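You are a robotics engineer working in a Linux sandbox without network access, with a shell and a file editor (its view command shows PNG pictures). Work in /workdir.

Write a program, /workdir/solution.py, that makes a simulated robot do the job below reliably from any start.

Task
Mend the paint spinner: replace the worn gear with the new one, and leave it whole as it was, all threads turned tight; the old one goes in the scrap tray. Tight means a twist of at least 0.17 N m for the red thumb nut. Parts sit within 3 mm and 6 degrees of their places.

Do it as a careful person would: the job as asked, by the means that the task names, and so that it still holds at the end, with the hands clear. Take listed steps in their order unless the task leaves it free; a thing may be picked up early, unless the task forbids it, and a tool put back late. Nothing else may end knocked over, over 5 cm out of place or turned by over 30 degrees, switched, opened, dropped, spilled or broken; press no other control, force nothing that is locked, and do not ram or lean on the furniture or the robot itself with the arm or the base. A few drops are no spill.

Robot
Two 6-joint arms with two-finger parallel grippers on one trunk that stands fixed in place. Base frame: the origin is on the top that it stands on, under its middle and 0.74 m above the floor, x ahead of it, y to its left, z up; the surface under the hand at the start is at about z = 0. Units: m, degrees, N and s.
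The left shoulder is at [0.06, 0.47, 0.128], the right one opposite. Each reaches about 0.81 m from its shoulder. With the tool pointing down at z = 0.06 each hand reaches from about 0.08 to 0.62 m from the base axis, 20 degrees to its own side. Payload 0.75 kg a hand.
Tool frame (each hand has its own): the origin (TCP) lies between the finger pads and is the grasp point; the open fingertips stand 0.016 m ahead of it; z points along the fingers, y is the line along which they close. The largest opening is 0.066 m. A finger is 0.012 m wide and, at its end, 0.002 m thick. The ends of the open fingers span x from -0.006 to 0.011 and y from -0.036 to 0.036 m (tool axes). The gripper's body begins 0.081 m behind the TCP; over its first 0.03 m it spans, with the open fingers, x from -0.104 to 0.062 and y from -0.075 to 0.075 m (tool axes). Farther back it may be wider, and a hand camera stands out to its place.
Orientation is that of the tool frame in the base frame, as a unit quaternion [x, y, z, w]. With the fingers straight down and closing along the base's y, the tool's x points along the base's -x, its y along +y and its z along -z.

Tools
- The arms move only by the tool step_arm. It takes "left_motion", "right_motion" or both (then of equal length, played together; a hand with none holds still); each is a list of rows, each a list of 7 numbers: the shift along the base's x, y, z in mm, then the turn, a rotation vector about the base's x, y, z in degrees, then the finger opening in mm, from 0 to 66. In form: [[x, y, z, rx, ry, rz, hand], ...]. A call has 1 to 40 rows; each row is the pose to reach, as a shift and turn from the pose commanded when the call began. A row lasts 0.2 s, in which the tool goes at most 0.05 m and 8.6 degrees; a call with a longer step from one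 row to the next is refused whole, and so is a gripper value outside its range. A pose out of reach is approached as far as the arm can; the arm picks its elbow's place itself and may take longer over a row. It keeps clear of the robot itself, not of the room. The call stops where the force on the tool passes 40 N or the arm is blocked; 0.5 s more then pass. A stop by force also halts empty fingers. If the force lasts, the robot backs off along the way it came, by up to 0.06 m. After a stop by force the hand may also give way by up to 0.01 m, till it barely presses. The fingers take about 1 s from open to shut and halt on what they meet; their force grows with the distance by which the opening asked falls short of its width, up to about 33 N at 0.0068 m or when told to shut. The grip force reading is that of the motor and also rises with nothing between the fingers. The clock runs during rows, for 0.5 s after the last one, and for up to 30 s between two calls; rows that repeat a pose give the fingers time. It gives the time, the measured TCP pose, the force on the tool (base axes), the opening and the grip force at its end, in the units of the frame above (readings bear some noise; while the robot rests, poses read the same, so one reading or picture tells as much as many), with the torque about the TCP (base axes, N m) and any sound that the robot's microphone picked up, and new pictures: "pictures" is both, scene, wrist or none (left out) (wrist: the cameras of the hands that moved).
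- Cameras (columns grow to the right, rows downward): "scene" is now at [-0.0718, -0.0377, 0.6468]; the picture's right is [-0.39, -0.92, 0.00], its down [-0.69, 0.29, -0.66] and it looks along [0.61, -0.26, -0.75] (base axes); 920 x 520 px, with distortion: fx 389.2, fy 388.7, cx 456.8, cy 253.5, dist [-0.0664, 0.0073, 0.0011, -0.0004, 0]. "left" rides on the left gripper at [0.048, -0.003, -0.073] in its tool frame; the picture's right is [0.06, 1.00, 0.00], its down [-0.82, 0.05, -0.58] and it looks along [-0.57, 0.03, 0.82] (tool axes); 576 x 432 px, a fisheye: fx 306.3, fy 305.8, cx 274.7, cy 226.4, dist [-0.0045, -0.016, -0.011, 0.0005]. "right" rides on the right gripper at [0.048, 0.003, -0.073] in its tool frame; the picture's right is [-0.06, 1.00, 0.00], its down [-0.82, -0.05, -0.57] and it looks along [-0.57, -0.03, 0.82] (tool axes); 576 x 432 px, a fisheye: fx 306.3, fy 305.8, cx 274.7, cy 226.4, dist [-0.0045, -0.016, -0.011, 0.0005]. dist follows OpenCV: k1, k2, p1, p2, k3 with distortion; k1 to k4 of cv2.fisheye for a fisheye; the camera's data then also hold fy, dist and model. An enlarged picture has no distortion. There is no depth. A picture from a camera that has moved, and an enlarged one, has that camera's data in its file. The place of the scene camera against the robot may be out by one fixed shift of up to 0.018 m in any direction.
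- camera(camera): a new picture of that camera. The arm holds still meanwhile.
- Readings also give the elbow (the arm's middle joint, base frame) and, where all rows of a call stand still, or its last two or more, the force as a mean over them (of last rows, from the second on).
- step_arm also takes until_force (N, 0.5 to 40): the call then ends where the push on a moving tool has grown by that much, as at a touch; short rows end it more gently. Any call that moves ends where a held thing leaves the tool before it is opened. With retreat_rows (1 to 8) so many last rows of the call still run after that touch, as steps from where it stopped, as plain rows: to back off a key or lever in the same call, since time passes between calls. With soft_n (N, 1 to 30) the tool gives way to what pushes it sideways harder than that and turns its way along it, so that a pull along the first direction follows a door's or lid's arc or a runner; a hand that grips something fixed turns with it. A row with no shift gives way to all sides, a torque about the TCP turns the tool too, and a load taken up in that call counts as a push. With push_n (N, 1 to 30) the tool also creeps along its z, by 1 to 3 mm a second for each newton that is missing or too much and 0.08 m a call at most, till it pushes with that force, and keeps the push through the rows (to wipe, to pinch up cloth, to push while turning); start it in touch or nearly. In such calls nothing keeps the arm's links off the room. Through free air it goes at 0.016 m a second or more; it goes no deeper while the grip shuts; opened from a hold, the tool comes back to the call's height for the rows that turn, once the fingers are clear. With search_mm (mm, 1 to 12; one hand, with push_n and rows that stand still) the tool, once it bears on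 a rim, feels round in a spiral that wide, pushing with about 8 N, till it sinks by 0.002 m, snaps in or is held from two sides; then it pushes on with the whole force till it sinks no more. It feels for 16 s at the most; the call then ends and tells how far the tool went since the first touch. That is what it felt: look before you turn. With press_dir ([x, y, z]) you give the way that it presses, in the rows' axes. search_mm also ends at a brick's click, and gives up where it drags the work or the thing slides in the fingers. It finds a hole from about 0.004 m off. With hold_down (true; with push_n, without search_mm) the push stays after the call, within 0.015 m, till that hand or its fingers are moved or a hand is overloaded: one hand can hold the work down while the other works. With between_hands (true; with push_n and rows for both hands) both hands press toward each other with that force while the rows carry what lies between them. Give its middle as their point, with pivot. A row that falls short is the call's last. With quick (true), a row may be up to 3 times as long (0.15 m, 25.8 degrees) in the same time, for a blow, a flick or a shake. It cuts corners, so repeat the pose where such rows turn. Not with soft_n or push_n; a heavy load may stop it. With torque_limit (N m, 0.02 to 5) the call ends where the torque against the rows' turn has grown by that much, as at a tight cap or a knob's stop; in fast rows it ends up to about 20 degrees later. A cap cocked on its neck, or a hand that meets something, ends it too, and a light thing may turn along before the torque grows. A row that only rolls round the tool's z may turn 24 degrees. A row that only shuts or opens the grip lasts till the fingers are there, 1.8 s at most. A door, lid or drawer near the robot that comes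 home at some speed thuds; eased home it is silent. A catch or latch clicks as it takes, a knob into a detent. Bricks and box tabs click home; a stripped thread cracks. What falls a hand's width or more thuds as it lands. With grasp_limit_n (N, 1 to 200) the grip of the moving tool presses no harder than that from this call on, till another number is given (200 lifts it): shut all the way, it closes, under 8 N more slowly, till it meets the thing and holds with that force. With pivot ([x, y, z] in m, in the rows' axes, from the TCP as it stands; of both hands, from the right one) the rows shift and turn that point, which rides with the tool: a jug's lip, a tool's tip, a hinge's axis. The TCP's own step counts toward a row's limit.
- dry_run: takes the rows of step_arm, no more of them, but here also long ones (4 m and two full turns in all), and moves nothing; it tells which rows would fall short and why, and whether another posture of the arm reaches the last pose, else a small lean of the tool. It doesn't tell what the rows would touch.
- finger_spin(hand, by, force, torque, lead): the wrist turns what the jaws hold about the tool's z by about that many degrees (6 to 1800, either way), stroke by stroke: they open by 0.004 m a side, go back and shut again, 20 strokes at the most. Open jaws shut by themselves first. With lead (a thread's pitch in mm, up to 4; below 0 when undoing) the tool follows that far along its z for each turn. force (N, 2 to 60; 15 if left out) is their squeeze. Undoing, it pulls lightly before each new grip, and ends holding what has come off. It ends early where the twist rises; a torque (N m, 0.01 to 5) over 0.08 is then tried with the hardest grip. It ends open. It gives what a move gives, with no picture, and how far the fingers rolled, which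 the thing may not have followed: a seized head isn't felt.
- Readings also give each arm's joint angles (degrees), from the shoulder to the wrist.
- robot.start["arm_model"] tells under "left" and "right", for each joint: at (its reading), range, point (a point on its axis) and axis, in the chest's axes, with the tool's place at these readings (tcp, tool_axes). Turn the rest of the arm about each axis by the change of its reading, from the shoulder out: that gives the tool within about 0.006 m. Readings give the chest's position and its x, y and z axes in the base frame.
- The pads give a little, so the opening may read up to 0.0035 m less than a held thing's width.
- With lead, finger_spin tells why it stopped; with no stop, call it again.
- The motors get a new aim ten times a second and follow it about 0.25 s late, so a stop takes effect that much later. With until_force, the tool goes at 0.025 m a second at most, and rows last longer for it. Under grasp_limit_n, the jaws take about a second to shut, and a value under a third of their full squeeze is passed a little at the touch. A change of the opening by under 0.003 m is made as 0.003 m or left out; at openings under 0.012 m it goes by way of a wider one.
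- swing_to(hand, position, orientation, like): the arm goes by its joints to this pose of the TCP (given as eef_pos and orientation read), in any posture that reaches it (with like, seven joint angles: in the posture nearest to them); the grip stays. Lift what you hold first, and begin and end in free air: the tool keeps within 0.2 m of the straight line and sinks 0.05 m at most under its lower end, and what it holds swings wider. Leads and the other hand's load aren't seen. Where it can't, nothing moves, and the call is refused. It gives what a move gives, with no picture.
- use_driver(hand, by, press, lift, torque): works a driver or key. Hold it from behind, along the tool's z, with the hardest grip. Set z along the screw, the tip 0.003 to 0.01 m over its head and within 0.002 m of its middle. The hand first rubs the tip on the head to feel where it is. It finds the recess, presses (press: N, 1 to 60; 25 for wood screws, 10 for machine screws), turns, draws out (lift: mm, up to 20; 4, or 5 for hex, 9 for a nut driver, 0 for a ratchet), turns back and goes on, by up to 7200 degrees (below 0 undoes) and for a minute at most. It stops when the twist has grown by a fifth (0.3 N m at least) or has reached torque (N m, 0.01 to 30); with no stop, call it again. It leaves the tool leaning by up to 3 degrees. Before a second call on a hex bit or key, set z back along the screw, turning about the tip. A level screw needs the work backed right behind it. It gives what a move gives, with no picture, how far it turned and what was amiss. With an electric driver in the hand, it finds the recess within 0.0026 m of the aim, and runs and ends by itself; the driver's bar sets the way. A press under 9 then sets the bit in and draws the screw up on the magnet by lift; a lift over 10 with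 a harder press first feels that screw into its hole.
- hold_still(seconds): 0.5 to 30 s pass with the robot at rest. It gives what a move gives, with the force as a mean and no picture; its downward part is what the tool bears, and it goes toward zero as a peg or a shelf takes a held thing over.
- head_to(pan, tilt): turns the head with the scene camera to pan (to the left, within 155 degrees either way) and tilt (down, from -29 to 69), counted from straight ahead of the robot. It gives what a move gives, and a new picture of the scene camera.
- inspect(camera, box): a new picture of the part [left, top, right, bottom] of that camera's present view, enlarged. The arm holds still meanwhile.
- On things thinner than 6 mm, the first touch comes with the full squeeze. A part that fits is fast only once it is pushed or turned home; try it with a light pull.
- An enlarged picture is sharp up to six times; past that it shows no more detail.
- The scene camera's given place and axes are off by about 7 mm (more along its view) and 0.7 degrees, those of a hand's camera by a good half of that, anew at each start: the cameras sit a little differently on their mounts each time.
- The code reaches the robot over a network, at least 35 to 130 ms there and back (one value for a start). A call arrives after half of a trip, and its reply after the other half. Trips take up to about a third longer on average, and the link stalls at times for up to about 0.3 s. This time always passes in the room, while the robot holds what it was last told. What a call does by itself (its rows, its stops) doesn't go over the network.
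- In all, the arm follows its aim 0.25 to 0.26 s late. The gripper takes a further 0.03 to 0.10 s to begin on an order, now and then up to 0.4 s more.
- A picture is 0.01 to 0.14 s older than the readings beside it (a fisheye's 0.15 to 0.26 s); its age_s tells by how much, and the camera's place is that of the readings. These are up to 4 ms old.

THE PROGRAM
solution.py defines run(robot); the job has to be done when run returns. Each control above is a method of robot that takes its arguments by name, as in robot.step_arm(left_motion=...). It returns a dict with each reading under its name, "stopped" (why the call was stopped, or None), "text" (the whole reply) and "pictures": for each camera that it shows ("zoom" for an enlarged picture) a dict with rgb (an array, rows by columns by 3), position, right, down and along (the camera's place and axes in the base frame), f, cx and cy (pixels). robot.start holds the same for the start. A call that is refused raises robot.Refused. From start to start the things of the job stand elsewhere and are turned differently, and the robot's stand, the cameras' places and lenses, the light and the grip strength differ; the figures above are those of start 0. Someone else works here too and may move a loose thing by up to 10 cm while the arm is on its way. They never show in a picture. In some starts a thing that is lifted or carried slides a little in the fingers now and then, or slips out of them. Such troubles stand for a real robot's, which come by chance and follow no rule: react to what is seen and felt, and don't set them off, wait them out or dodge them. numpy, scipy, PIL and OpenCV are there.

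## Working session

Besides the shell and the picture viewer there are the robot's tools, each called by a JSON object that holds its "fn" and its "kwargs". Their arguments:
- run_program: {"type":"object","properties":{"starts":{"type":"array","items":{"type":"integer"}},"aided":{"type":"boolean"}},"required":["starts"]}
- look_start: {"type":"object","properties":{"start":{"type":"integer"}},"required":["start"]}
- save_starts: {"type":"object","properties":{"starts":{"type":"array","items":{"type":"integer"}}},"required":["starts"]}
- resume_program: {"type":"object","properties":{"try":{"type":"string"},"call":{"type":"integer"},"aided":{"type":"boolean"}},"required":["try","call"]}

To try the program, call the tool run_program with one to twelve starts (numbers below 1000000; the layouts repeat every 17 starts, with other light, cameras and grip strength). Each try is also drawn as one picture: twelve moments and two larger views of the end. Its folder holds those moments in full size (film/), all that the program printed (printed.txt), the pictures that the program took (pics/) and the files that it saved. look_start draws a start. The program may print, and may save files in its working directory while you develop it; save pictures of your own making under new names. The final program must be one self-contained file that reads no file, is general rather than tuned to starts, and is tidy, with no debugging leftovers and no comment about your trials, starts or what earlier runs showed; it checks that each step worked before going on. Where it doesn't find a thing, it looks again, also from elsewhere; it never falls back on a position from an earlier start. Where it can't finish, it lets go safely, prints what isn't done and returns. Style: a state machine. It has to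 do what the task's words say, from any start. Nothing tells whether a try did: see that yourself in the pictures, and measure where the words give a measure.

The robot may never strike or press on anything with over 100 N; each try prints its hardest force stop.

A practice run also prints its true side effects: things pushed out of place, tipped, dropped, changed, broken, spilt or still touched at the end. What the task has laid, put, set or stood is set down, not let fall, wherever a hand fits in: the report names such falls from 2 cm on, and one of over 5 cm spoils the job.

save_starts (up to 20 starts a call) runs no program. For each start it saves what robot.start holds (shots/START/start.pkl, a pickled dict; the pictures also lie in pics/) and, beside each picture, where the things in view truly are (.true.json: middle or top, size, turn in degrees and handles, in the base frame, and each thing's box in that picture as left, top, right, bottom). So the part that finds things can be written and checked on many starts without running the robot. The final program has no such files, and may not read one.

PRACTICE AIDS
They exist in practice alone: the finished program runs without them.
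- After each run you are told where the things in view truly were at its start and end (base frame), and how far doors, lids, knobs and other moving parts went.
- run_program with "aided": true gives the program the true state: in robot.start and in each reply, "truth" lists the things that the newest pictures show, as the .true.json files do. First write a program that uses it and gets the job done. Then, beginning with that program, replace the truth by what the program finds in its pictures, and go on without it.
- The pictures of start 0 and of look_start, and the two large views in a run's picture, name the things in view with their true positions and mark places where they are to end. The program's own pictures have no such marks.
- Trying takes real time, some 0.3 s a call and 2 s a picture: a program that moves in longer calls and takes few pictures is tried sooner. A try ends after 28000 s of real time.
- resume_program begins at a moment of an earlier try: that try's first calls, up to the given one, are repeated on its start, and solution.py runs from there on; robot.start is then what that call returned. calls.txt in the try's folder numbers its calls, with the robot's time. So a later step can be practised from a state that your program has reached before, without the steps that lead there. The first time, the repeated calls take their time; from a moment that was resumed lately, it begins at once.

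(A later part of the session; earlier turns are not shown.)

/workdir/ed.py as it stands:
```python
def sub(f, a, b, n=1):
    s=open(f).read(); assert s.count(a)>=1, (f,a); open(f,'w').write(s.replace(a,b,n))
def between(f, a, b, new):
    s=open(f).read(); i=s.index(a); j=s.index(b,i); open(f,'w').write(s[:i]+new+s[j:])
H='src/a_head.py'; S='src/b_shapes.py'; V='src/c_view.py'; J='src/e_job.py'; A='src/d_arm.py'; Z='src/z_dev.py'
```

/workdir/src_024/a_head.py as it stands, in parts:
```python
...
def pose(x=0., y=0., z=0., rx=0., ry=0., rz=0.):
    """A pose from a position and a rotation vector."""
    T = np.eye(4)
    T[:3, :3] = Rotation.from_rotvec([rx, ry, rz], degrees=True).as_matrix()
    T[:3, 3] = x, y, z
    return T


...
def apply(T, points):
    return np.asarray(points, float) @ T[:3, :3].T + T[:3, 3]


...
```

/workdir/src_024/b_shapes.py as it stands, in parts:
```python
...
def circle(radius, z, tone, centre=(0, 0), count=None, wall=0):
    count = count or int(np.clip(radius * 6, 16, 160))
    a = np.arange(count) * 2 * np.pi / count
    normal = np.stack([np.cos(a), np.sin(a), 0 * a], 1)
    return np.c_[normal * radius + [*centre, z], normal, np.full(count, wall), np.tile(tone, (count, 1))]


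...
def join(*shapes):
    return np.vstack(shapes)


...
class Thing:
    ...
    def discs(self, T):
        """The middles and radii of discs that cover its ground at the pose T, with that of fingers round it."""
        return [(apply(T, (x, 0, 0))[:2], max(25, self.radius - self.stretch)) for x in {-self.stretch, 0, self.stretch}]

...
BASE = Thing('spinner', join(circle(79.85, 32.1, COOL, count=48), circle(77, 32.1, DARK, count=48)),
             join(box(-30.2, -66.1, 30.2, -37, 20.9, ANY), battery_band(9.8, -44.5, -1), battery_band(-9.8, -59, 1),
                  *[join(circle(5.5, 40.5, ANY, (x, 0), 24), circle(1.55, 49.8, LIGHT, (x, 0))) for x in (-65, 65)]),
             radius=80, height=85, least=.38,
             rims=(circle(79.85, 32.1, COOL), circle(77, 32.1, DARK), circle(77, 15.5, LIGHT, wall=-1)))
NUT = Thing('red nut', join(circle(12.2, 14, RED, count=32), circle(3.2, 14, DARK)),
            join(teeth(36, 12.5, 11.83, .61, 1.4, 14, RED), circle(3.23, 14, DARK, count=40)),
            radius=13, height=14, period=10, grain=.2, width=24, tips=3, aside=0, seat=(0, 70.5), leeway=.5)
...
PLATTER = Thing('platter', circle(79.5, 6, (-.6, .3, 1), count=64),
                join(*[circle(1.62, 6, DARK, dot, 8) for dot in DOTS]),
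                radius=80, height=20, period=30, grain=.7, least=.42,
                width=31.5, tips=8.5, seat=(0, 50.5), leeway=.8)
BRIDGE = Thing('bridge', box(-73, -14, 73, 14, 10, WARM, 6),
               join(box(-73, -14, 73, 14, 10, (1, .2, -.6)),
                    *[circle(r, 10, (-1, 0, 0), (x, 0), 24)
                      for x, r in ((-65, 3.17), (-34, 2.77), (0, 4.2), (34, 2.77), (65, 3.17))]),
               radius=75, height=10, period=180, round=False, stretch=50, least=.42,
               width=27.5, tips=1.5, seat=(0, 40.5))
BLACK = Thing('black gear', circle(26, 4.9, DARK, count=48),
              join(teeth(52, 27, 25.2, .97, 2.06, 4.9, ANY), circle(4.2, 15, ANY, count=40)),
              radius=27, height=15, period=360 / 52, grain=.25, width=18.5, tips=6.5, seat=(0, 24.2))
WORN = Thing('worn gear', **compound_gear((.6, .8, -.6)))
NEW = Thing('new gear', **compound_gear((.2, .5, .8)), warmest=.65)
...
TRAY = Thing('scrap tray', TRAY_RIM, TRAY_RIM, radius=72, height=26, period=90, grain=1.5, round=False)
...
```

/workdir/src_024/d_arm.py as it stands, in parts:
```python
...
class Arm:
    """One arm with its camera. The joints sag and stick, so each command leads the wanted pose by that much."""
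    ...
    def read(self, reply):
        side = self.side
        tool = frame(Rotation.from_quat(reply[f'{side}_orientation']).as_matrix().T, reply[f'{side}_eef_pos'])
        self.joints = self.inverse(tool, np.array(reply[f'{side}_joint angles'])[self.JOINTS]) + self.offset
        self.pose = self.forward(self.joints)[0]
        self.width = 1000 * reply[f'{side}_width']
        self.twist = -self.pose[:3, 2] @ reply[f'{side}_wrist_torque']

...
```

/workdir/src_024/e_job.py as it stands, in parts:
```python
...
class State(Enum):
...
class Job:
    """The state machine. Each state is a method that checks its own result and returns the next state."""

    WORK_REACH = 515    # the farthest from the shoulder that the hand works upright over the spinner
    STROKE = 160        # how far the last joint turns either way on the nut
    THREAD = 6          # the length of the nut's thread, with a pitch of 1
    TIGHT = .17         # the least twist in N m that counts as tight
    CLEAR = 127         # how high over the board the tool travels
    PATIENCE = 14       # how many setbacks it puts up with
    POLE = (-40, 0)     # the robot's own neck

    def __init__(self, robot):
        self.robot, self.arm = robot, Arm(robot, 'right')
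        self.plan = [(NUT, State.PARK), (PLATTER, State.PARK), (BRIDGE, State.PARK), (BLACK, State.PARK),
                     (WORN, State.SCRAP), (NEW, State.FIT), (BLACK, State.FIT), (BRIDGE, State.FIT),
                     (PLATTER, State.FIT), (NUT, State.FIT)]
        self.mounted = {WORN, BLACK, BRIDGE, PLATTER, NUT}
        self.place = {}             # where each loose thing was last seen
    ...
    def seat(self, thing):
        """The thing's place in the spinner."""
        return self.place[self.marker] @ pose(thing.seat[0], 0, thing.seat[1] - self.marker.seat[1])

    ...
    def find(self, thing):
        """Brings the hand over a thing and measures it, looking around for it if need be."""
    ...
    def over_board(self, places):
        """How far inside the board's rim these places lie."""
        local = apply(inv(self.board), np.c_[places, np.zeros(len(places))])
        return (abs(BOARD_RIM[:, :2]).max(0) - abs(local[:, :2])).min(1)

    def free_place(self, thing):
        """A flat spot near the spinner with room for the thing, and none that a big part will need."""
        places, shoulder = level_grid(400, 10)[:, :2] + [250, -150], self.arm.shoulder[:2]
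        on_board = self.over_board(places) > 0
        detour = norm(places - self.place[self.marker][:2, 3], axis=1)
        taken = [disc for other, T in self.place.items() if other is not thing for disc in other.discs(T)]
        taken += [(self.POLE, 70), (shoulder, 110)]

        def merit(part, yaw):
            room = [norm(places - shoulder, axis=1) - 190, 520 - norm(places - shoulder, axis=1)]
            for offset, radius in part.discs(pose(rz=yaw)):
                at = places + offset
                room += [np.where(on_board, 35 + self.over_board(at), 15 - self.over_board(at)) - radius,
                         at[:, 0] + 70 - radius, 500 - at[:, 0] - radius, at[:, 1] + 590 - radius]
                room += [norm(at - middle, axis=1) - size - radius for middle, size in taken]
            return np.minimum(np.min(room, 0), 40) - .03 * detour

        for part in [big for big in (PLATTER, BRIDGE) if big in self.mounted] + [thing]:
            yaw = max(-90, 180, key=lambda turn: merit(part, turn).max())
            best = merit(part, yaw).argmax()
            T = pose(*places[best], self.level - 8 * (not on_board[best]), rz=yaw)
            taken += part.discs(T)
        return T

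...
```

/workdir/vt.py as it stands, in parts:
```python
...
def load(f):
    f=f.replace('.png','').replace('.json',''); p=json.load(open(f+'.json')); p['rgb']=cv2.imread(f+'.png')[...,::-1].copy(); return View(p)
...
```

```bash
cd /workdir; for d in runs/024_start* runs/021_start*; do echo $d; grep -A40 'STATE PARK' $d/printed.txt | grep -B1 'STATE PICK\|STATE SCRAP' | grep see | cut -c1-90; done | head -150
```

```text
runs/024_start13
[115 187s]   see red nut m 0.96 [142.9   1.5   0.2] tilt [-0.5  0.6] yaw -89.5 d [0.8 0.1 
[140 224s]   see platter m 0.79 [  80.5 -148.8   -0.8] tilt [-0.3  0.3] yaw -90.4 d [ 0.5 
[163 267s]   see bridge m 0.67 [ 230.4 -188.1    9.2] tilt [-0.9  1. ] yaw -89.9 d [ 0.4 -
[187 306s]   see black gear m 0.85 [229.4 -20.    7.7] tilt [-0.2  0.2] yaw -89.9 d [ 0.2 
runs/024_start32
[117 181s]   see red nut m 0.93 [110.4 -28.6  -1.4] tilt [0.1 1.1] yaw -87.9 d [ 0.8  1.6 
[140 211s]   see platter m 0.95 [  61.  -167.4   -2.4] tilt [0.  0.2] yaw -90.5 d [-1.   0
[166 262s]   see bridge m 0.78 [ 270.6 -179.2    7.3] tilt [0.4 0.4] yaw 179.9 d [-0.1  0.
[194 308s]   see black gear m 0.89 [ 209.4 -279.     6.6] tilt [-0.   0.2] yaw -90.1 d [0.
[369 584s]   see platter m 0.96 [  60.4 -168.6   -2.1] tilt [-0.1  0.1] yaw -90.2 d [-0.7 
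runs/024_start4
[114 183s]   see red nut m 0.75 [ 298.9 -253.4   12.1] tilt [-0.2  0.8] yaw -89.8 d [-0.1 
[141 223s]   see platter m 0.76 [  60.9 -167.4    0. ] tilt [-0.1  0.2] yaw -90.2 d [ 0.1 
[168 274s]   see bridge m 0.58 [ 210.9 -220.9    9.5] tilt [-0.1  0.8] yaw -89.8 d [-0.1 -
[192 312s]   see black gear m 0.78 [120.4 -31.3  -0.3] tilt [-0.1  0.4] yaw -90.5 d [-0.3 
runs/024_start41
[117 181s]   see red nut m 0.97 [111.7  -8.5  -1.6] tilt [0.3 0.5] yaw -89.7 d [-0.1  0.5 
[143 218s]   see platter m 0.93 [ 380.1 -331.5    7.1] tilt [-0.1 -0.1] yaw -89.8 d [-0.7 
[169 271s]   see bridge m 0.98 [ 121.5 -148.5   -1.6] tilt [0.3 0.3] yaw -90.3 d [-0.2  1.
[193 307s]   see black gear m 0.92 [ 428.  -188.5    7. ] tilt [0.1 0. ] yaw -89.9 d [-1.3
runs/024_start43
[114 171s]   see red nut m 0.99 [130.1 -20.5   3. ] tilt [-0.5  0.6] yaw -89.8 d [ 1.2 -1.
[137 202s]   see platter m 0.98 [ 388.5 -351.4    8.7] tilt [0.2 0.3] yaw -89.8 d [-0.6 -1
[163 253s]   see bridge m 0.98 [ 108.8 -161.4    1.9] tilt [0.  0.3] yaw -89.9 d [ 0.3 -1.
[188 292s]   see black gear m 0.92 [ 430.6 -201.9    8.6] tilt [0.1 0.4] yaw -90.3 d [ 0.2
runs/024_start48
[117 178s]   see red nut m 0.87 [ 240.7 -182.    12.3] tilt [-0.3  1.1] yaw -89.7 d [-0.1 
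[140 208s]   see platter m 1.00 [  70.3 -239.3    0.6] tilt [ 0.1 -0. ] yaw -90.5 d [-0.3 
[163 245s]   see bridge m 0.97 [109.9 -40.2   0.6] tilt [-0.3  0.2] yaw -90.1 d [-0.4 -0.2
[187 279s]   see black gear m 0.92 [ 432.4 -239.6    7.9] tilt [-0.   0.1] yaw -90.3 d [ 0
[213 313s]   see scrap tray m 0.84 [ 315.1 -324.7   10.2] tilt [-0.4  0. ] yaw 4.5 d [ 1.8
runs/024_start51
[103 172s]   see red nut m 0.95 [151.   -0.5  -0.7] tilt [-0.1  0.7] yaw -89.8 d [-0.1  0.
[130 217s]   see platter m 0.72 [ 388.5 -449.5    8.2] tilt [-0.  -0.2] yaw -89.9 d [0.1 0
[158 274s]   see bridge m 0.95 [ 148.8 -155.2   -0.1] tilt [-0.3  0.8] yaw -89.7 d [-0.6 -
[183 312s]   see black gear m 0.88 [ 431.6 -230.4    7.9] tilt [0.2 0.2] yaw -90.3 d [-0.9
runs/024_start58
[132 207s]   see red nut m 0.78 [ 400.1 -201.8   10.6] tilt [-0.9  0.2] yaw -89.7 d [0.4 0
[157 240s]   see platter m 1.00 [  58.7 -197.3   -1.5] tilt [ 0.1 -0. ] yaw -90.0 d [-0.8 
[182 285s]   see bridge m 0.98 [107.8  -8.9  -2.2] tilt [-0.3  0.3] yaw -90.0 d [-0.2  0.1
[208 321s]   see black gear m 0.91 [ 349.2 -289.7    7.2] tilt [-0.1  0.1] yaw -90.1 d [0.
runs/024_start63
[114 188s]   see red nut m 0.71 [ 239.9 -169.    11.7] tilt [ 0.6 -0.1] yaw -89.7 d [-0.7 
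[141 228s]   see platter m 0.90 [  59.4 -166.    -0.8] tilt [-0.1  0.2] yaw -90.2 d [-0.5 
[165 276s]   see bridge m 0.62 [ 423.5 -170.4   11.4] tilt [0.2 1.2] yaw -90.1 d [ 0.  -0.
[191 315s]   see black gear m 0.82 [118.9 -29.8  -0.8] tilt [-0.1  0.2] yaw -89.8 d [-0.7 
runs/024_start65
[122 184s]   see red nut m 0.97 [112.2 -29.9   1.3] tilt [-0.1  0.5] yaw -89.6 d [1.2 0.3 
[145 213s]   see platter m 1.00 [ 220.5 -191.6    8.2] tilt [0.1 0.1] yaw -89.7 d [-0.2 -0
[169 261s]   see bridge m 0.97 [  70.9 -159.4    0.3] tilt [-0.6  0.3] yaw -89.9 d [-0.1 -
[192 292s]   see black gear m 0.88 [ 431.1 -252.5    7.7] tilt [-0.   0.3] yaw -90.5 d [-0
runs/024_start67
[117 178s]   see red nut m 0.73 [ 240.4 -159.9   11.4] tilt [-0.1  0.5] yaw -89.3 d [-0.4 
[140 208s]   see platter m 0.99 [  80.2 -208.6   -0.5] tilt [0.  0.2] yaw -89.1 d [-0.5 -0
[164 256s]   see bridge m 0.98 [139.5 -19.8  -1. ] tilt [-0.9  0.5] yaw -90.0 d [ 0.9  0.3
[187 288s]   see black gear m 0.91 [ 422.2 -150.4    7.4] tilt [-0.   0.2] yaw -90.3 d [ 0
[295 483s]   see new gear m 0.99 [ 220.6 -248.     8.6] tilt [-0.   0.2] yaw -89.5 d [-0.1
runs/024_start69
[122 197s]   see red nut m 0.72 [228.1 -29.9  11.5] tilt [0.2 0.1] yaw -89.3 d [-0.3 -0.6 
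[146 233s]   see platter m 0.82 [  79.5 -149.1   -1.5] tilt [-0.1  0.4] yaw -90.3 d [-0.5 
[169 277s]   see bridge m 0.60 [ 229.4 -188.8    8.6] tilt [0.6 0.9] yaw -90.0 d [-0.8  0.
[195 319s]   see black gear m 0.80 [137.5  -0.8  -2. ] tilt [-0.   0.6] yaw -90.2 d [-0.5 
runs/021_start18
[112 156s]   see red nut m 0.95 [140.2  -0.2  -0.8] tilt [-0.1  0.4] yaw -89.7 d [-0.4 -0.
[135 184s]   see platter m 0.98 [  79.2 -149.8   -1.3] tilt [-0.1  0.2] yaw -90.0 d [-0.7 
[160 228s]   see bridge m 0.66 [ 232.  -200.5    8.4] tilt [0.2 0.6] yaw -90.0 d [-0.1  0.
[188 273s]   see black gear m 0.91 [217.8 -48.8   7.6] tilt [-0.1  0.3] yaw -89.8 d [-0.6 
runs/021_start19
[108 170s]   see red nut m 0.86 [ 231.1 -181.1   13.2] tilt [-0.1  0.7] yaw -90.1 d [ 0.1 
[132 199s]   see platter m 1.00 [  79.4 -239.8    0.9] tilt [-0.  -0.2] yaw -90.3 d [ 0.6 
[155 241s]   see bridge m 0.96 [130.9 -50.8   2. ] tilt [0.2 0.3] yaw -90.2 d [ 0.2 -0.9  
[179 272s]   see black gear m 0.93 [ 390.5 -170.8    8.7] tilt [-0. -0.] yaw -89.2 d [ 0.6
runs/021_start20
[119 178s]   see red nut m 0.98 [141.1   0.3   3.2] tilt [0.  0.1] yaw -89.7 d [0.4 0.7 1.
[143 208s]   see platter m 0.97 [ 388.5 -478.4    0.4] tilt [ 0.2 -0. ] yaw -90.1 d [-0.3 
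[166 253s]   see bridge m 0.98 [ 140.2 -140.1    1.8] tilt [-0.5  0.2] yaw -90.1 d [0.6 0.
[193 290s]   see black gear m 0.90 [ 240.6 -181.6    9.1] tilt [0.  0.1] yaw -90.2 d [ 0.4
runs/021_start21
[115 164s]   see red nut m 0.94 [121.5 -27.9   1.5] tilt [0.2 0.3] yaw -89.5 d [-0.8 -0.5 
[141 195s]   see platter m 1.00 [  60.8 -165.6    0.4] tilt [-0. -0.] yaw -90.1 d [0.  0. 
[171 245s]   see bridge m 0.93 [ 210.2 -197.3    9.1] tilt [-0.9  0.2] yaw -89.7 d [0.3 0.
[195 275s]   see black gear m 0.92 [ 429.5 -270.7    8.2] tilt [0.2 0.2] yaw -90.2 d [-0.8
runs/021_start23
[105 163s]   see red nut m 0.97 [129.1 -10.5   1.1] tilt [-0.2  0.6] yaw -89.9 d [ 0.4 -0.
[128 191s]   see platter m 1.00 [  78.8 -150.5    0.6] tilt [0.  0.2] yaw -90.2 d [-1.  -1
[157 239s]   see bridge m 0.94 [ 278.4 -158.7    9.7] tilt [ 0.7 -0. ] yaw -179.8 d [-0.3 
[186 283s]   see black gear m 0.92 [ 230.5 -250.3    8.8] tilt [0.  0.1] yaw -90.3 d [ 0.9
runs/021_start24
[119 170s]   see red nut m 0.97 [119.5   4.3  -1.4] tilt [ 0.1 -0.1] yaw -90.2 d [-0.3  3.
[143 199s]   see platter m 1.00 [ 380.6 -329.7    7.4] tilt [-0.2 -0.2] yaw -90.1 d [0.1 1
[166 238s]   see bridge m 0.97 [ 119.8 -136.7   -1.8] tilt [-0.5  0.1] yaw -90.1 d [-0.   
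[194 275s]   see black gear m 0.92 [ 433.1 -189.7    6.3] tilt [-0.4 -0.3] yaw -90.3 d [ 1
runs/021_start25
[106 174s]   see red nut m 0.73 [ 409.5 -161.3   12.6] tilt [-0.7  1.1] yaw -90.5 d [-0.2 
[134 213s]   see platter m 0.93 [  81.6 -234.9    1.2] tilt [-0.1  0. ] yaw -89.6 d [-7.3 
[163 272s]   see bridge m 0.96 [150.6 -55.4   1.6] tilt [-1.   0.4] yaw -89.7 d [-0.1 -5.1
[188 310s]   see black gear m 0.91 [ 239.2 -181.2    8.8] tilt [-0.   0.1] yaw -90.4 d [-0
runs/021_start26
[123 183s]   see red nut m 0.99 [117.5 -13.    2.7] tilt [0.  0.8] yaw -89.2 d [-0.7 -2.1 
[151 224s]   see platter m 1.00 [ 390.5 -351.2    8.8] tilt [-0. -0.] yaw -87.6 d [ 0.3 -0
[181 277s]   see bridge m 0.98 [ 113.  -161.2    2.1] tilt [-0.6  0.3] yaw -90.1 d [ 0.4 -
[211 319s]   see black gear m 0.92 [ 430.  -200.9    8.7] tilt [0.1 0.2] yaw -90.2 d [-0.6
runs/021_start27
[102 144s]   see red nut m 0.91 [109.7 -27.1   1.6] tilt [0.2 0.3] yaw -89.4 d [-0.2  1.9 
[129 179s]   see platter m 1.00 [  68.6 -170.1    0.3] tilt [ 0. -0.] yaw -90.0 d [-0.1 -0
[155 220s]   see bridge m 0.87 [ 277.6 -211.5    8.8] tilt [0.4 1.5] yaw 179.7 d [-0.4 -0.
[182 258s]   see black gear m 0.90 [ 230.2 -309.5    7.8] tilt [0.  0.2] yaw -90.4 d [-0. 
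runs/021_start28
[121 176s]   see red nut m 0.96 [121.1 -10.9   0.5] tilt [0.  0.6] yaw -90.0 d [0.6 0.6 0.
[144 208s]   see platter m 1.00 [ 281.  -480.4    4.4] tilt [ 0.1 -2.6] yaw -90.2 d [-1.5 
[168 248s]   see bridge m 0.95 [ 129.7 -159.    -0.1] tilt [-0.3  0.2] yaw -89.9 d [-0.2 -
[192 279s]   see black gear m 0.94 [ 421.2 -161.4    6.8] tilt [-0.1  0.1] yaw -90.4 d [ 0
runs/021_start29
[110 175s]   see red nut m 0.83 [ 242.  -169.7   12.1] tilt [-0.6  1.2] yaw -89.6 d [ 0.7 
[135 208s]   see platter m 1.00 [  69.5 -229.3   -0.7] tilt [ 0. -0.] yaw -89.9 d [-0.9  0
[160 252s]   see bridge m 0.97 [119.9 -40.7  -0.2] tilt [0.5 0.3] yaw -90.0 d [-1.5 -0.5 -
[186 288s]   see black gear m 0.93 [ 380.7 -159.9    8.2] tilt [-0. -0.] yaw -90.2 d [ 0.3
runs/021_start30
[126 186s]   see red nut m 0.97 [140.4   0.7   1.3] tilt [-0.1  0.6] yaw -89.6 d [-0.4  0.
[149 213s]   see platter m 1.00 [  80.7 -146.6   -0.1] tilt [-0.1 -0. ] yaw -90.4 d [-0.4 
[172 247s]   see bridge m 0.96 [ 231.1 -187.3    8.8] tilt [-0.1  0.2] yaw -90.2 d [0.4 0.
[199 284s]   see black gear m 0.89 [228.1 -20.6   8.2] tilt [0.  0.3] yaw -90.1 d [-1.  -0
```

```bash
cd /workdir; head -20 runs/024_start65/calls.txt | cut -c1-300; grep -il 'out of reach' runs/*/calls.txt | head; cat rl.py | head -30; grep -n 'out of reach' runs/025_start65/printed.txt | cut -c1-100; python3 - <<'E'
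s=open('runs/025_start65/printed.txt').read()
i=s.find('out of reach'); print(s[i-200:i+600])
E
```

```text
1 2.1 s swing_to
2 3.7 s swing_to
3 4.9 s head_to
4 14.5 s step_arm
5 14.6 s inspect
6 16.9 s step_arm
7 18.3 s step_arm
8 18.3 s inspect
9 21.4 s step_arm
10 22.8 s step_arm
11 22.9 s inspect
12 25.4 s step_arm
13 27.0 s step_arm
14 27.1 s inspect
15 28.6 s step_arm
16 30.4 s step_arm
17 30.5 s inspect
18 32.2 s step_arm
19 32.4 s inspect
20 33.8 s step_arm
"""replay stored locate calls: rl.py glob [-d]"""
from vt import *
import sys,glob,os
THINGS={t.name:t for t in (BASE,NUT,PLATTER,BRIDGE,BLACK,WORN,NEW,TRAY)}
for t in THINGS.values(): t.least=0
def stored(f):
    d,hid,name,guess,spread,swivel,T=pickle.load(open(f,'rb')); v=View.__new__(View); v.__dict__.update(d)
    n=int(os.path.basename(f)[1:5]); run=os.path.dirname(f)
    if os.path.exists(f[:-4]+'.png'): g=f[:-4]+'.json'
    else: g=oldpic(run,n,v)
    v.rgb=cv2.imread(g[:-5]+'.png')[...,::-1].copy()
    v.log=np.log(v.rgb.astype(np.float32)+25); v.hidden=np.unpackbits(hid)[:v.rgb.shape[0]*v.rgb.shape[1]].reshape(v.rgb.shape[:2])
    return v,THINGS[name],guess,spread,swivel,T
if __name__=='__main__':
    ims=[]; stat={}
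    for f in sorted(sum([glob.glob(a) for a in sys.argv[1:] if a[0]!='-'],[])):
        v,th,g,sp,sw,T=stored(f); t0=time.time(); U=locate(v,th,sw if isinstance(sw,(list,tuple)) else [g],sp); m=0 if U is None else v.match(U,th.fine if sp>8 else join(th.fine,*th.rims)); dt=time.time()-t0
        d=9 if T is None or U is None else norm((U-T)[:3,3]); stat.setdefault(th.name,[]).append((m,dt))
        if '-q' not in sys.argv or m<.62 or d>.4: print(f[5:],'old %.2f'%(0 if T is None else v.match(T,th.fine)),'new %.2f'%m,U is not None and desc(U),U is not None and (U-g)[:3,3],'moved %.1f %.1fs'%(d,dt))
        if '-d' in sys.argv: ims.append(draw(v,g if U is None else U,th.fine,1))
    for k,x in stat.items(): x=np.array(x); print(k,len(x),np.percentile(x[:,0],[0,10,50,100]),'t',np.percentile(x[:,1],[50,100]))
    if ims: tile(ims,min(4,len(ims)),k=min(1,2.8/min(4,len(ims))))
4:{'stopped': None, 'text': "clock: 11.9\nleft_eef_pos: [0.2494, 0.3303, 0.2195]\nleft_orientation: 
ight_wrist_torque: [-0.1, 0.08, 0.13]\nright_width: 0.0461\nright_gripper_force: 0.1\nright_joint angles: [88.7, 32.6, 0.0, 71.6, -0.2, 74.6, -0.1]\nright_elbow: [0.0651, -0.2579, 0.3492]\nright hand out of reach, approached as far as the arm can: row 4 (row 4: the arm would meet the robot's body; short by 0.019 m and 0.0 degrees)\nright joints allow a turn about the tool's z of: [170.0, -80.0]\nchest position: [-0.0001, 0.0001, 0.1281]\nchest axes: [[1.0, 0.0, 0.0], [0.0, 1.0, 0.0], [0.0, 0.0, 1.0]]\nhead pan, tilt: [-20.4, 58.1]", 'clock': 11.9, 'left_eef_pos': [0.2494, 0.3303, 0.2195], 'left_orientation': [0.259, 0.966, -0.001, 0.0], 'left_ft_force': [1.6, -3.7, 1.2], 'left_wrist_torque': [0.05, 0.01, 0.06], 'left_width': 0.0659, 'left_gripper_force': 0.1, 'left_joint angles': [36.3, -2
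```

View /workdir/runs/024_start65/film.png

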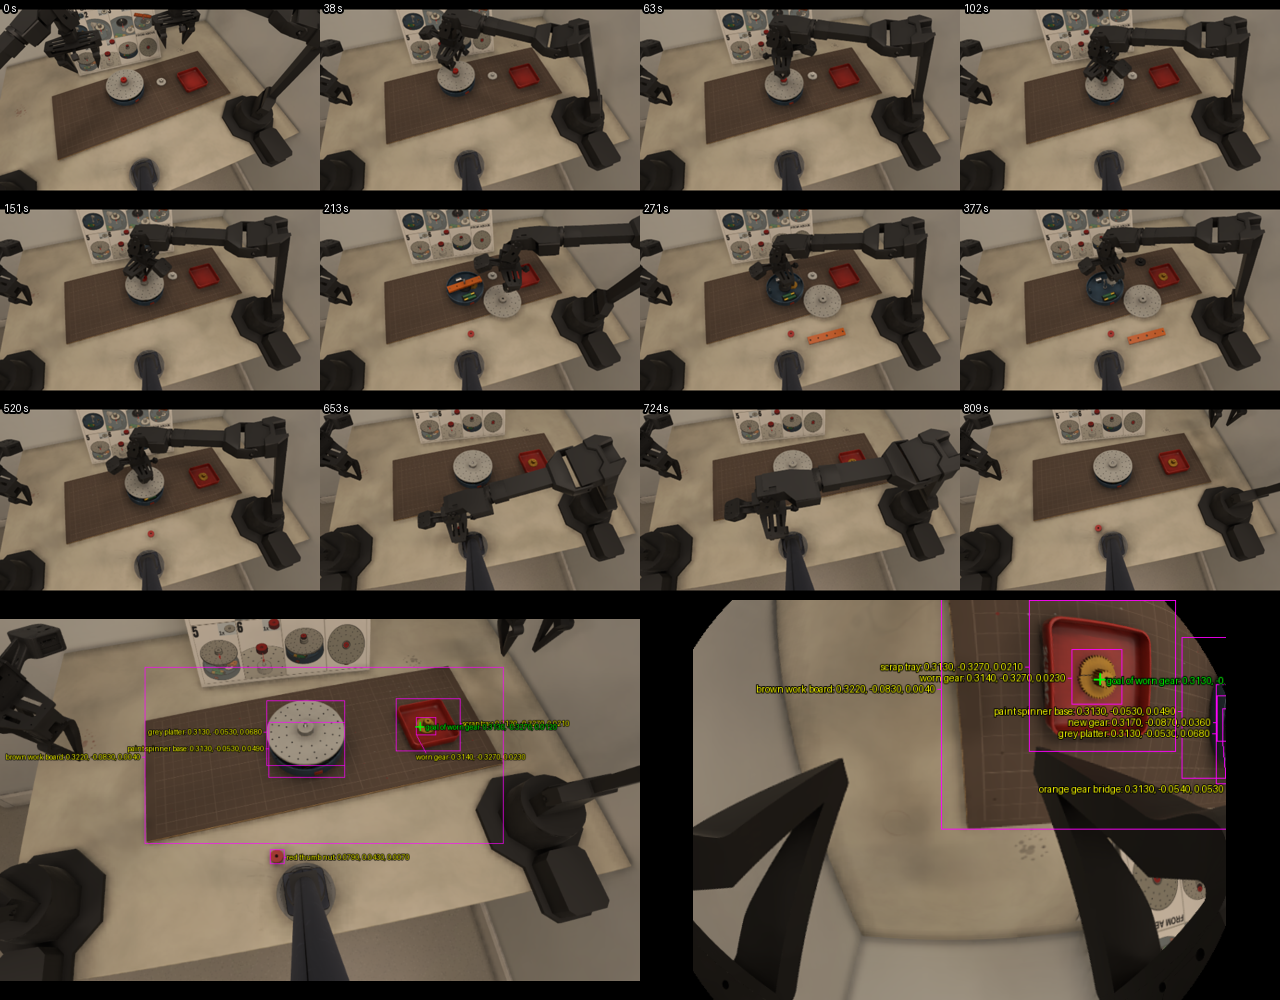

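```bash
cd /workdir; cat > park.py <<'E'
import sys,glob,re,pickle,io
src=''.join(open(f'src/{n}.py').read() for n in ('a_head','b_shapes','c_view','d_arm','e_job'))
exec(src)
THINGS = {t.name: t for t in (BASE, NUT, PLATTER, BRIDGE, BLACK, WORN, NEW, TRAY)}
class Un(pickle.Unpickler):
    def persistent_load(s, p): return THINGS[p[1]] if p[0] == 'T' else State[p[1]] if p[0] == 'S' else None
def jobs():
    for d in sorted(glob.glob('runs/024_start*')+glob.glob('runs/021_start*')):
        m=re.search(r'\[(\d+) \d+s\] STATE PARK red nut',open(d+'/printed.txt').read())
        dd,a,st,n=Un(open(f'{d}/ck{int(m[1]):04d}.pkl','rb')).load()
        job=Job.__new__(Job); job.__dict__.update(dd); job.arm=Arm.__new__(Arm); job.arm.__dict__.update(a)
        job.mounted=set(job.mounted); job.__dict__.setdefault('level', job.__dict__.get('clear', 135) - 127)
        job.place.setdefault(BASE, job.place[PLATTER] @ pose(z=-PLATTER.seat[1]))
        yield d,job
if __name__=='__main__':
    ims=[]; stats=[]
    for d,job in jobs():
        line=d[5:]
        for th in NUT,PLATTER,BRIDGE,BLACK:
            job.mounted.discard(th); job.place.pop(th,None)
            job.place[th]=T=job.free_place(th)
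        im=np.full((330,400,3),255,np.uint8)
        px=lambda p:(int(150-p[1]*.4),int(270-p[0]*.4))
        cv2.polylines(im,[np.array([px(p) for p in apply(job.board,[(-150,-380,0),(150,-380,0),(150,380,0),(-150,380,0)])])],True,(90,90,90))
        cv2.circle(im,px((-60,0)),int(145*.4),(0,0,255)); cv2.circle(im,px((-60,0)),int(245*.4),(200,200,255)); cv2.circle(im,px((60,-470)),44,(0,0,0)); cv2.circle(im,px((60,-470)),208,(200,200,200))
        for th,T in job.place.items():
            for m,r in th.discs(T): cv2.circle(im,px(m),int(r*.4),{NUT:(0,0,255),BRIDGE:(0,150,255),BLACK:(0,0,0),PLATTER:(150,150,150),TRAY:(200,0,200),NEW:(0,200,0)}.get(th,(255,0,0)),2)
        cv2.putText(im,d[5:],(5,15),0,.5,(0,0,0)); ims.append(im)
        row=[]
        for th in NUT,PLATTER,BRIDGE,BLACK:
            T=job.place[th]
            room=min(norm(a-b)-r-s for a,r in th.discs(T) for o,U in job.place.items() if o is not th for b,s in o.discs(U))
            line+='  %s %4d %4d room %3d pole %3d'%(th.name[:5],*T[:2,3],room,norm(T[:2,3]-[-60,0])); row+=[room,norm(T[:2,3]-[-60,0])]
        print(line); stats.append(row)
    print(np.min(stats,0).round(), np.mean(stats,0).round())
    cv2.imwrite('park.png',np.vstack([np.hstack(ims[k:k+4]) for k in range(0,24,4)]))
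E
python3 park.py
```

```text
021_start18  red n  140    0 room  42 pole 200  platt   80 -150 room  45 pole 205  bridg  230 -200 room  43 pole 352  black  220  -50 room  33 pole 284
021_start19  red n  230 -180 room  40 pole 341  platt   80 -240 room  43 pole 277  bridg  130  -50 room  43 pole 196  black  390 -170 room  40 pole 481
021_start20  red n  140    0 room  40 pole 200  platt  390 -480 room  49 pole 657  bridg  140 -140 room  40 pole 244  black  240 -180 room  41 pole 349
021_start21  red n  120  -30 room  47 pole 182  platt   60 -170 room  46 pole 208  bridg  210 -200 room  44 pole 336  black  430 -270 room  39 pole 559
021_start23  red n  130  -10 room  43 pole 190  platt   80 -150 room  43 pole 205  bridg  280 -160 room  44 pole 375  black  230 -260 room  38 pole 389
021_start24  red n  120    0 room  40 pole 180  platt  380 -330 room  41 pole 550  bridg  120 -140 room  40 pole 228  black  430 -190 room  41 pole 525
021_start25  red n  410 -160 room  44 pole 496  platt   90 -240 room  47 pole 283  bridg  150  -50 room  47 pole 215  black  240 -180 room  40 pole 349
021_start26  red n  120  -10 room  40 pole 180  platt  390 -350 room  31 pole 570  bridg  110 -150 room  40 pole 226  black  430 -200 room  43 pole 529
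021_start27  red n  110  -30 room  40 pole 172  platt   70 -170 room  40 pole 214  bridg  270 -220 room  38 pole 396  black  230 -310 room  38 pole 424
021_start28  red n  120  -10 room  40 pole 180  platt  280 -480 room  64 pole 588  bridg  130 -150 room  40 pole 242  black  420 -160 room  46 pole 505
021_start29  red n  240 -170 room  41 pole 344  platt   70 -230 room  43 pole 264  bridg  120  -40 room  43 pole 184  black  370 -170 room  43 pole 462
021_start30  red n  140    0 room  40 pole 200  platt   80 -150 room  45 pole 205  bridg  230 -200 room  43 pole 352  black  230  -20 room  33 pole 290
024_start13  red n  140    0 room  40 pole 200  platt   80 -150 room  45 pole 205  bridg  230 -190 room  42 pole 346  black  230  -20 room  35 pole 290
024_start32  red n  110  -30 room  43 pole 172  platt   60 -170 room  43 pole 208  bridg  270 -180 room  44 pole 375  black  210 -280 room  44 pole 388
024_start4  red n  300 -250 room  40 pole 438  platt   60 -170 room  45 pole 208  bridg  210 -200 room  40 pole 336  black  120  -30 room  45 pole 182
024_start41  red n  110  -10 room  40 pole 170  platt  380 -330 room  41 pole 550  bridg  120 -150 room  40 pole 234  black  430 -190 room  41 pole 525
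024_start43  red n  130  -20 room  42 pole 191  platt  390 -350 room  29 pole 570  bridg  110 -160 room  42 pole 233  black  430 -200 room  43 pole 529
024_start48  red n  240 -180 room  40 pole 349  platt   70 -240 room  40 pole 272  bridg  110  -50 room  40 pole 177  black  430 -240 room  39 pole 545
024_start51  red n  150    0 room  40 pole 210  platt  390 -450 room  26 pole 636  bridg  150 -140 room  40 pole 252  black  430 -230 room  43 pole 541
024_start58  red n  400 -200 room  43 pole 501  platt   60 -200 room  43 pole 233  bridg  110  -10 room  43 pole 170  black  350 -290 room  43 pole 502
024_start63  red n  240 -170 room  40 pole 344  platt   60 -170 room  45 pole 208  bridg  420 -170 room  40 pole 509  black  120  -30 room  45 pole 182
024_start65  red n  110  -30 room  48 pole 172  platt  220 -190 room   6 pole 338  bridg   70 -170 room  46 pole 214  black  430 -250 room  45 pole 550
024_start67  red n  240 -160 room  41 pole 340  platt   80 -210 room  47 pole 252  bridg  140  -20 room  44 pole 200  black  420 -150 room  37 pole 502
024_start69  red n  230  -30 room  40 pole 291  platt   80 -150 room  45 pole 205  bridg  230 -190 room  41 pole 346  black  140  -10 room  40 pole 200
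[ 40. 170.   7. 205.  39. 170.  33. 182.] [ 42. 260.  42. 338.  42. 281.  41. 421.]
```

View /workdir/park.png

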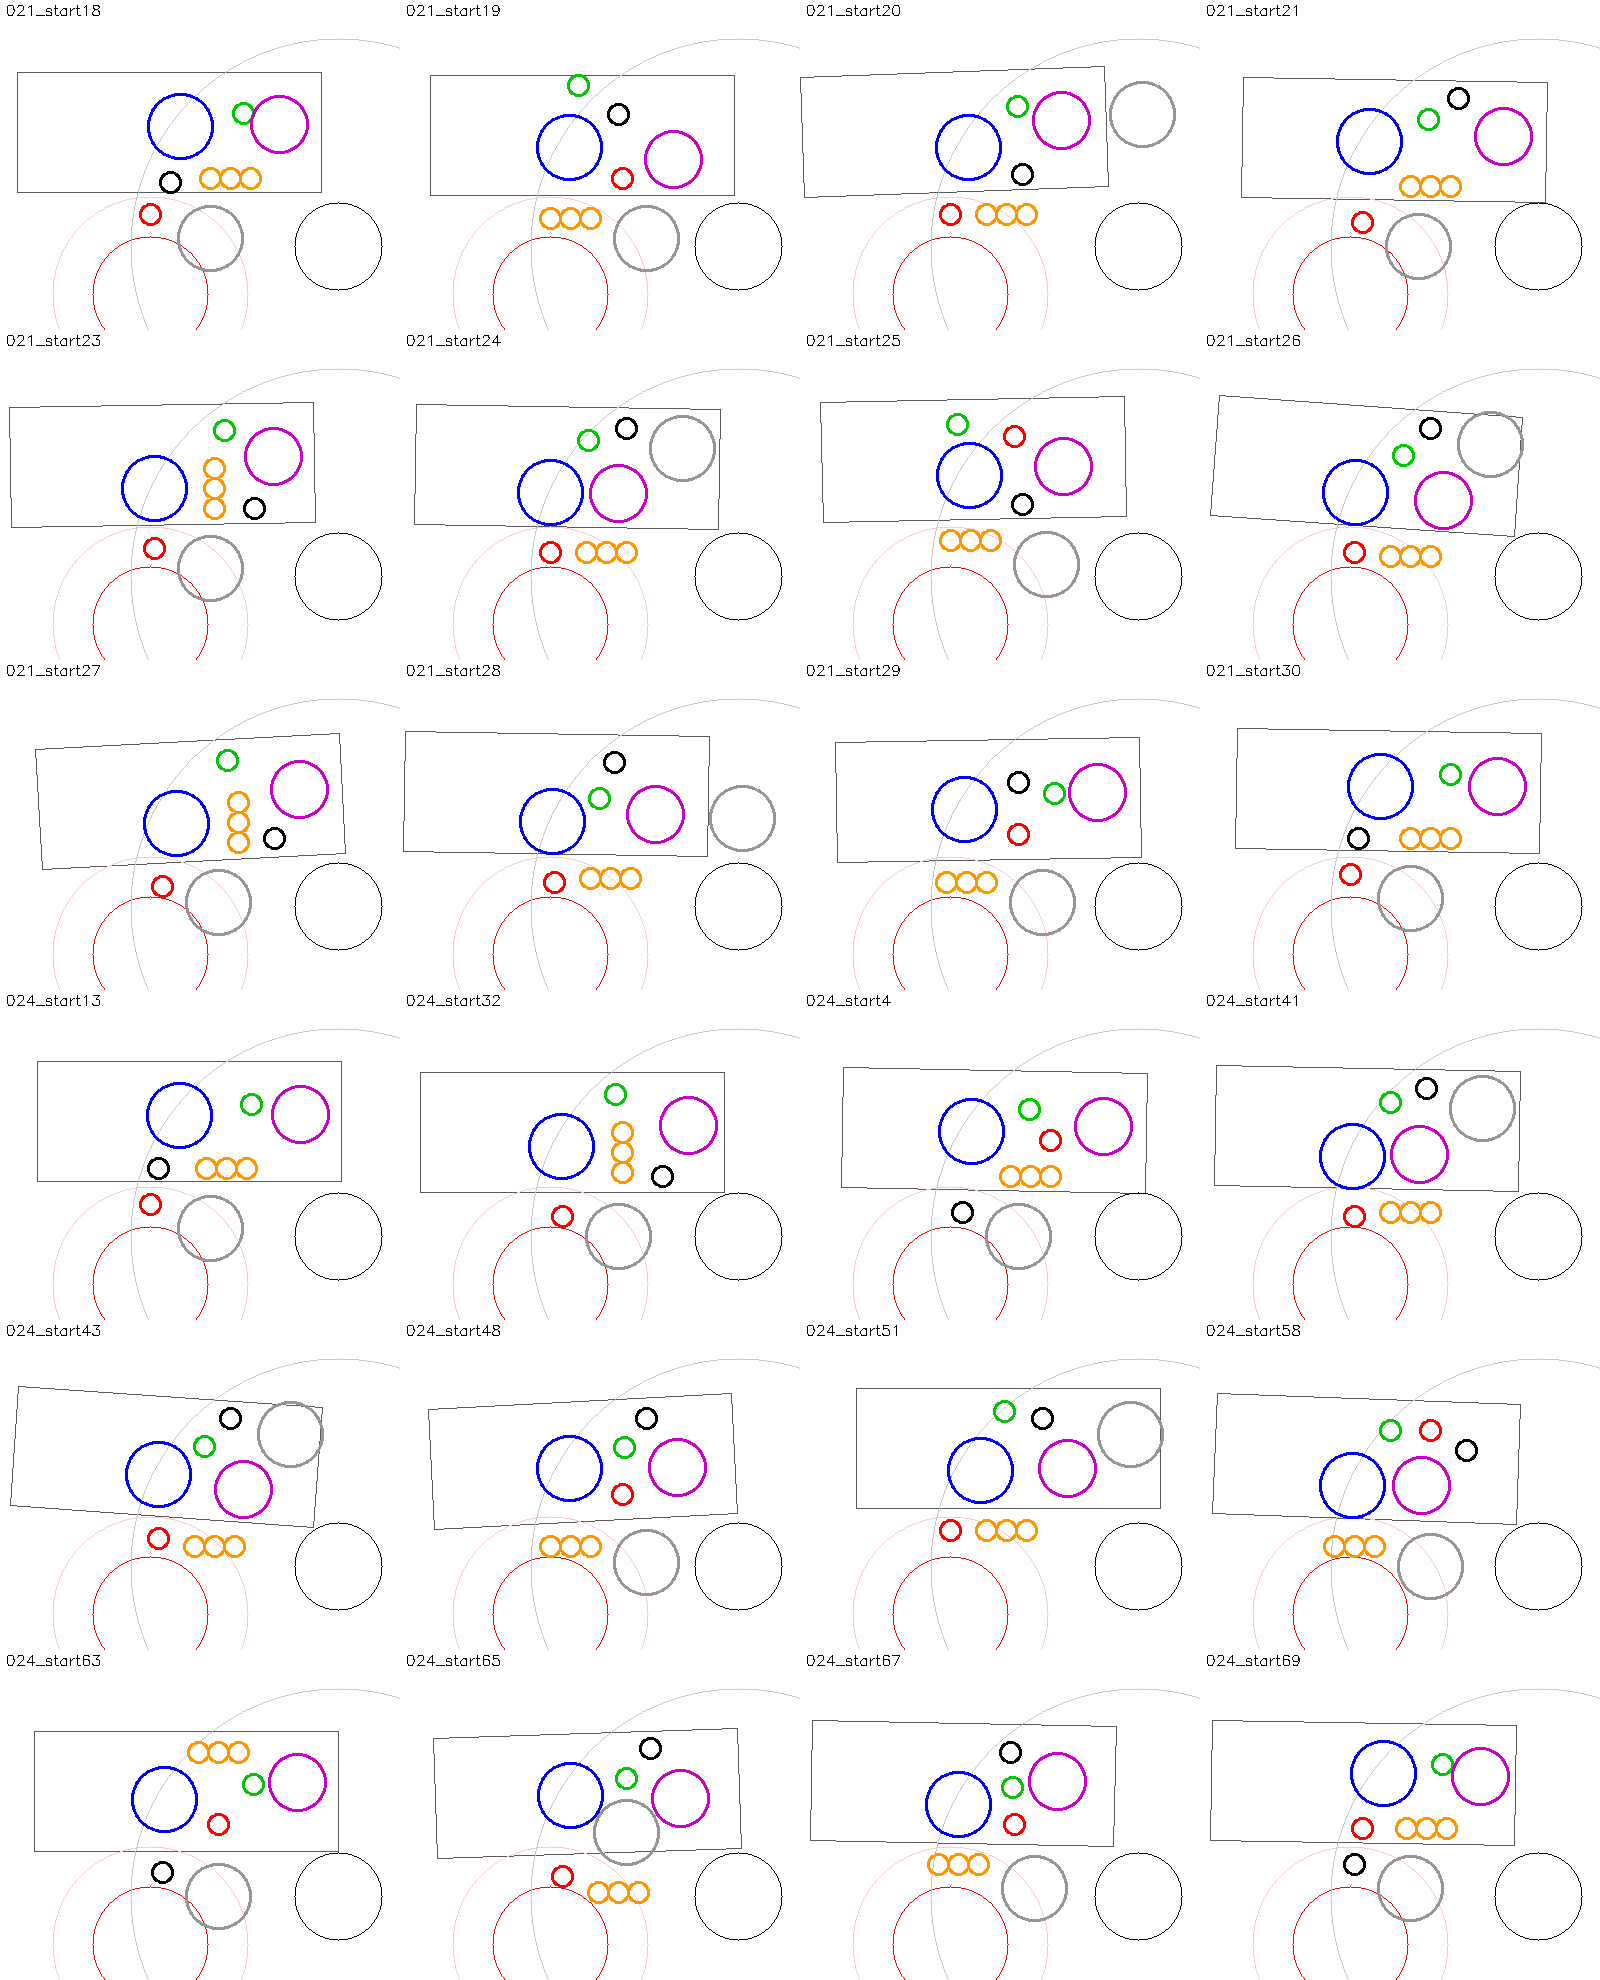

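```bash
cd /workdir; cp -r src src_026; cat > e1.py <<'E'
from ed import *
sub(J,"""        taken += [(self.POLE, 70), (shoulder, 110)]
""","""        taken += [(self.POLE, 90), (shoulder, 110)]
""")
sub(J,"""            room = [norm(places - shoulder, axis=1) - 190, 520 - norm(places - shoulder, axis=1)]
""","""            room = [reach - 190, 520 - reach, (norm(places - self.POLE, axis=1) - 145) / 2.5 + part.radius / 8]
""")
sub(J,"""        on_board = self.over_board(places) > 0
""","""        on_board, reach = self.over_board(places) > 0, norm(places - shoulder, axis=1)
""")
sub(J,"POLE = (-40, 0)","POLE = (-60, 0)")
E
PYTHONPATH=. python3 e1.py; python3 park.py
```

```text
021_start18  red n  220  -50 room  35 pole 284  platt   80 -170 room  46 pole 220  bridg  230 -200 room  43 pole 352  black  360 -490 room  66 pole 645
021_start19  red n  230 -180 room  40 pole 341  platt   80 -170 room  45 pole 220  bridg  410 -200 room  39 pole 510  black  430 -340 room  40 pole 596
021_start20  red n  390 -440 room  64 pole 629  platt   40 -250 room  43 pole 269  bridg  140  -90 room  43 pole 219  black  240 -180 room  41 pole 349
021_start21  red n  300 -250 room  40 pole 438  platt   60 -190 room  45 pole 224  bridg  210 -200 room  40 pole 336  black  430 -270 room  39 pole 559
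021_start23  red n  230 -250 room  40 pole 382  platt   80 -170 room  45 pole 220  bridg  280 -160 room  40 pole 375  black  290 -470 room  77 pole 586
021_start24  red n  320 -300 room  41 pole 484  platt   30 -260 room  43 pole 275  bridg  130 -100 room  41 pole 214  black  410 -190 room  41 pole 506
021_start25  red n  410 -160 room  44 pole 496  platt   50 -240 room  43 pole 264  bridg  150  -80 room  43 pole 224  black  240 -180 room  40 pole 349
021_start26  red n  300 -360 room  39 pole 509  platt   30 -260 room  43 pole 275  bridg  390 -270 room  40 pole 524  black  120 -140 room  43 pole 228
021_start27  red n  230 -310 room  40 pole 424  platt   70 -180 room  50 pole 222  bridg  270 -220 room  40 pole 396  black  390 -120 room  28 pole 465
021_start28  red n  220 -140 room  37 pole 313  platt   40 -260 room  43 pole 278  bridg  420 -160 room  43 pole 505  black  130 -140 room  38 pole 236
021_start29  red n  240 -170 room  40 pole 344  platt   70 -180 room  63 pole 222  bridg  420 -170 room  39 pole 509  black  220 -260 room  40 pole 382
021_start30  red n  230  -20 room  35 pole 290  platt   80 -170 room  46 pole 220  bridg  230 -200 room  30 pole 352  black  310 -220 room  30 pole 430
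024_start13  red n  230  -20 room  37 pole 290  platt   80 -170 room  46 pole 220  bridg  230 -190 room  30 pole 346  black  310 -210 room  30 pole 425
024_start32  red n  220 -270 room  40 pole 388  platt   60 -190 room  55 pole 224  bridg  270 -180 room  40 pole 375  black  430 -250 room  35 pole 550
024_start4  red n  300 -250 room  40 pole 438  platt   60 -190 room  45 pole 224  bridg  210 -200 room  40 pole 336  black  430 -280 room  42 pole 564
024_start41  red n  240 -310 room  38 pole 431  platt  380 -340 room  38 pole 556  bridg  120 -130 room  45 pole 222  black  430 -190 room  42 pole 525
024_start43  red n  340 -340 room  41 pole 524  platt   30 -260 room  43 pole 275  bridg  430 -250 room  45 pole 550  black  120 -140 room  43 pole 228
024_start48  red n  240 -180 room  40 pole 349  platt   30 -260 room  43 pole 275  bridg  440 -170 room  36 pole 528  black  120 -140 room  43 pole 228
024_start51  red n  430 -230 room  45 pole 541  platt   50 -240 room  43 pole 264  bridg  150  -80 room  43 pole 224  black  430 -350 room  39 pole 602
024_start58  red n  300 -310 room  40 pole 475  platt   30 -260 room  43 pole 275  bridg  400 -250 room  43 pole 523  black  120 -140 room  43 pole 228
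024_start63  red n  240 -170 room  40 pole 344  platt   60 -190 room  67 pole 224  bridg  420 -170 room  40 pole 509  black  220 -260 room  40 pole 382
024_start65  red n  240 -180 room  42 pole 349  platt   20 -270 room  41 pole 281  bridg  440 -170 room  40 pole 528  black  120 -160 room  41 pole 240
024_start67  red n  240 -160 room  41 pole 340  platt   40 -260 room  43 pole 278  bridg  140 -100 room  43 pole 223  black  420 -150 room  37 pole 502
024_start69  red n  230  -30 room  41 pole 291  platt   80 -170 room  46 pole 220  bridg  230 -190 room  41 pole 346  black  370 -470 room  45 pole 637
[ 35. 284.  38. 220.  30. 215.  29. 228.] [ 41. 404.  46. 260.  41. 385.  42. 435.]
```

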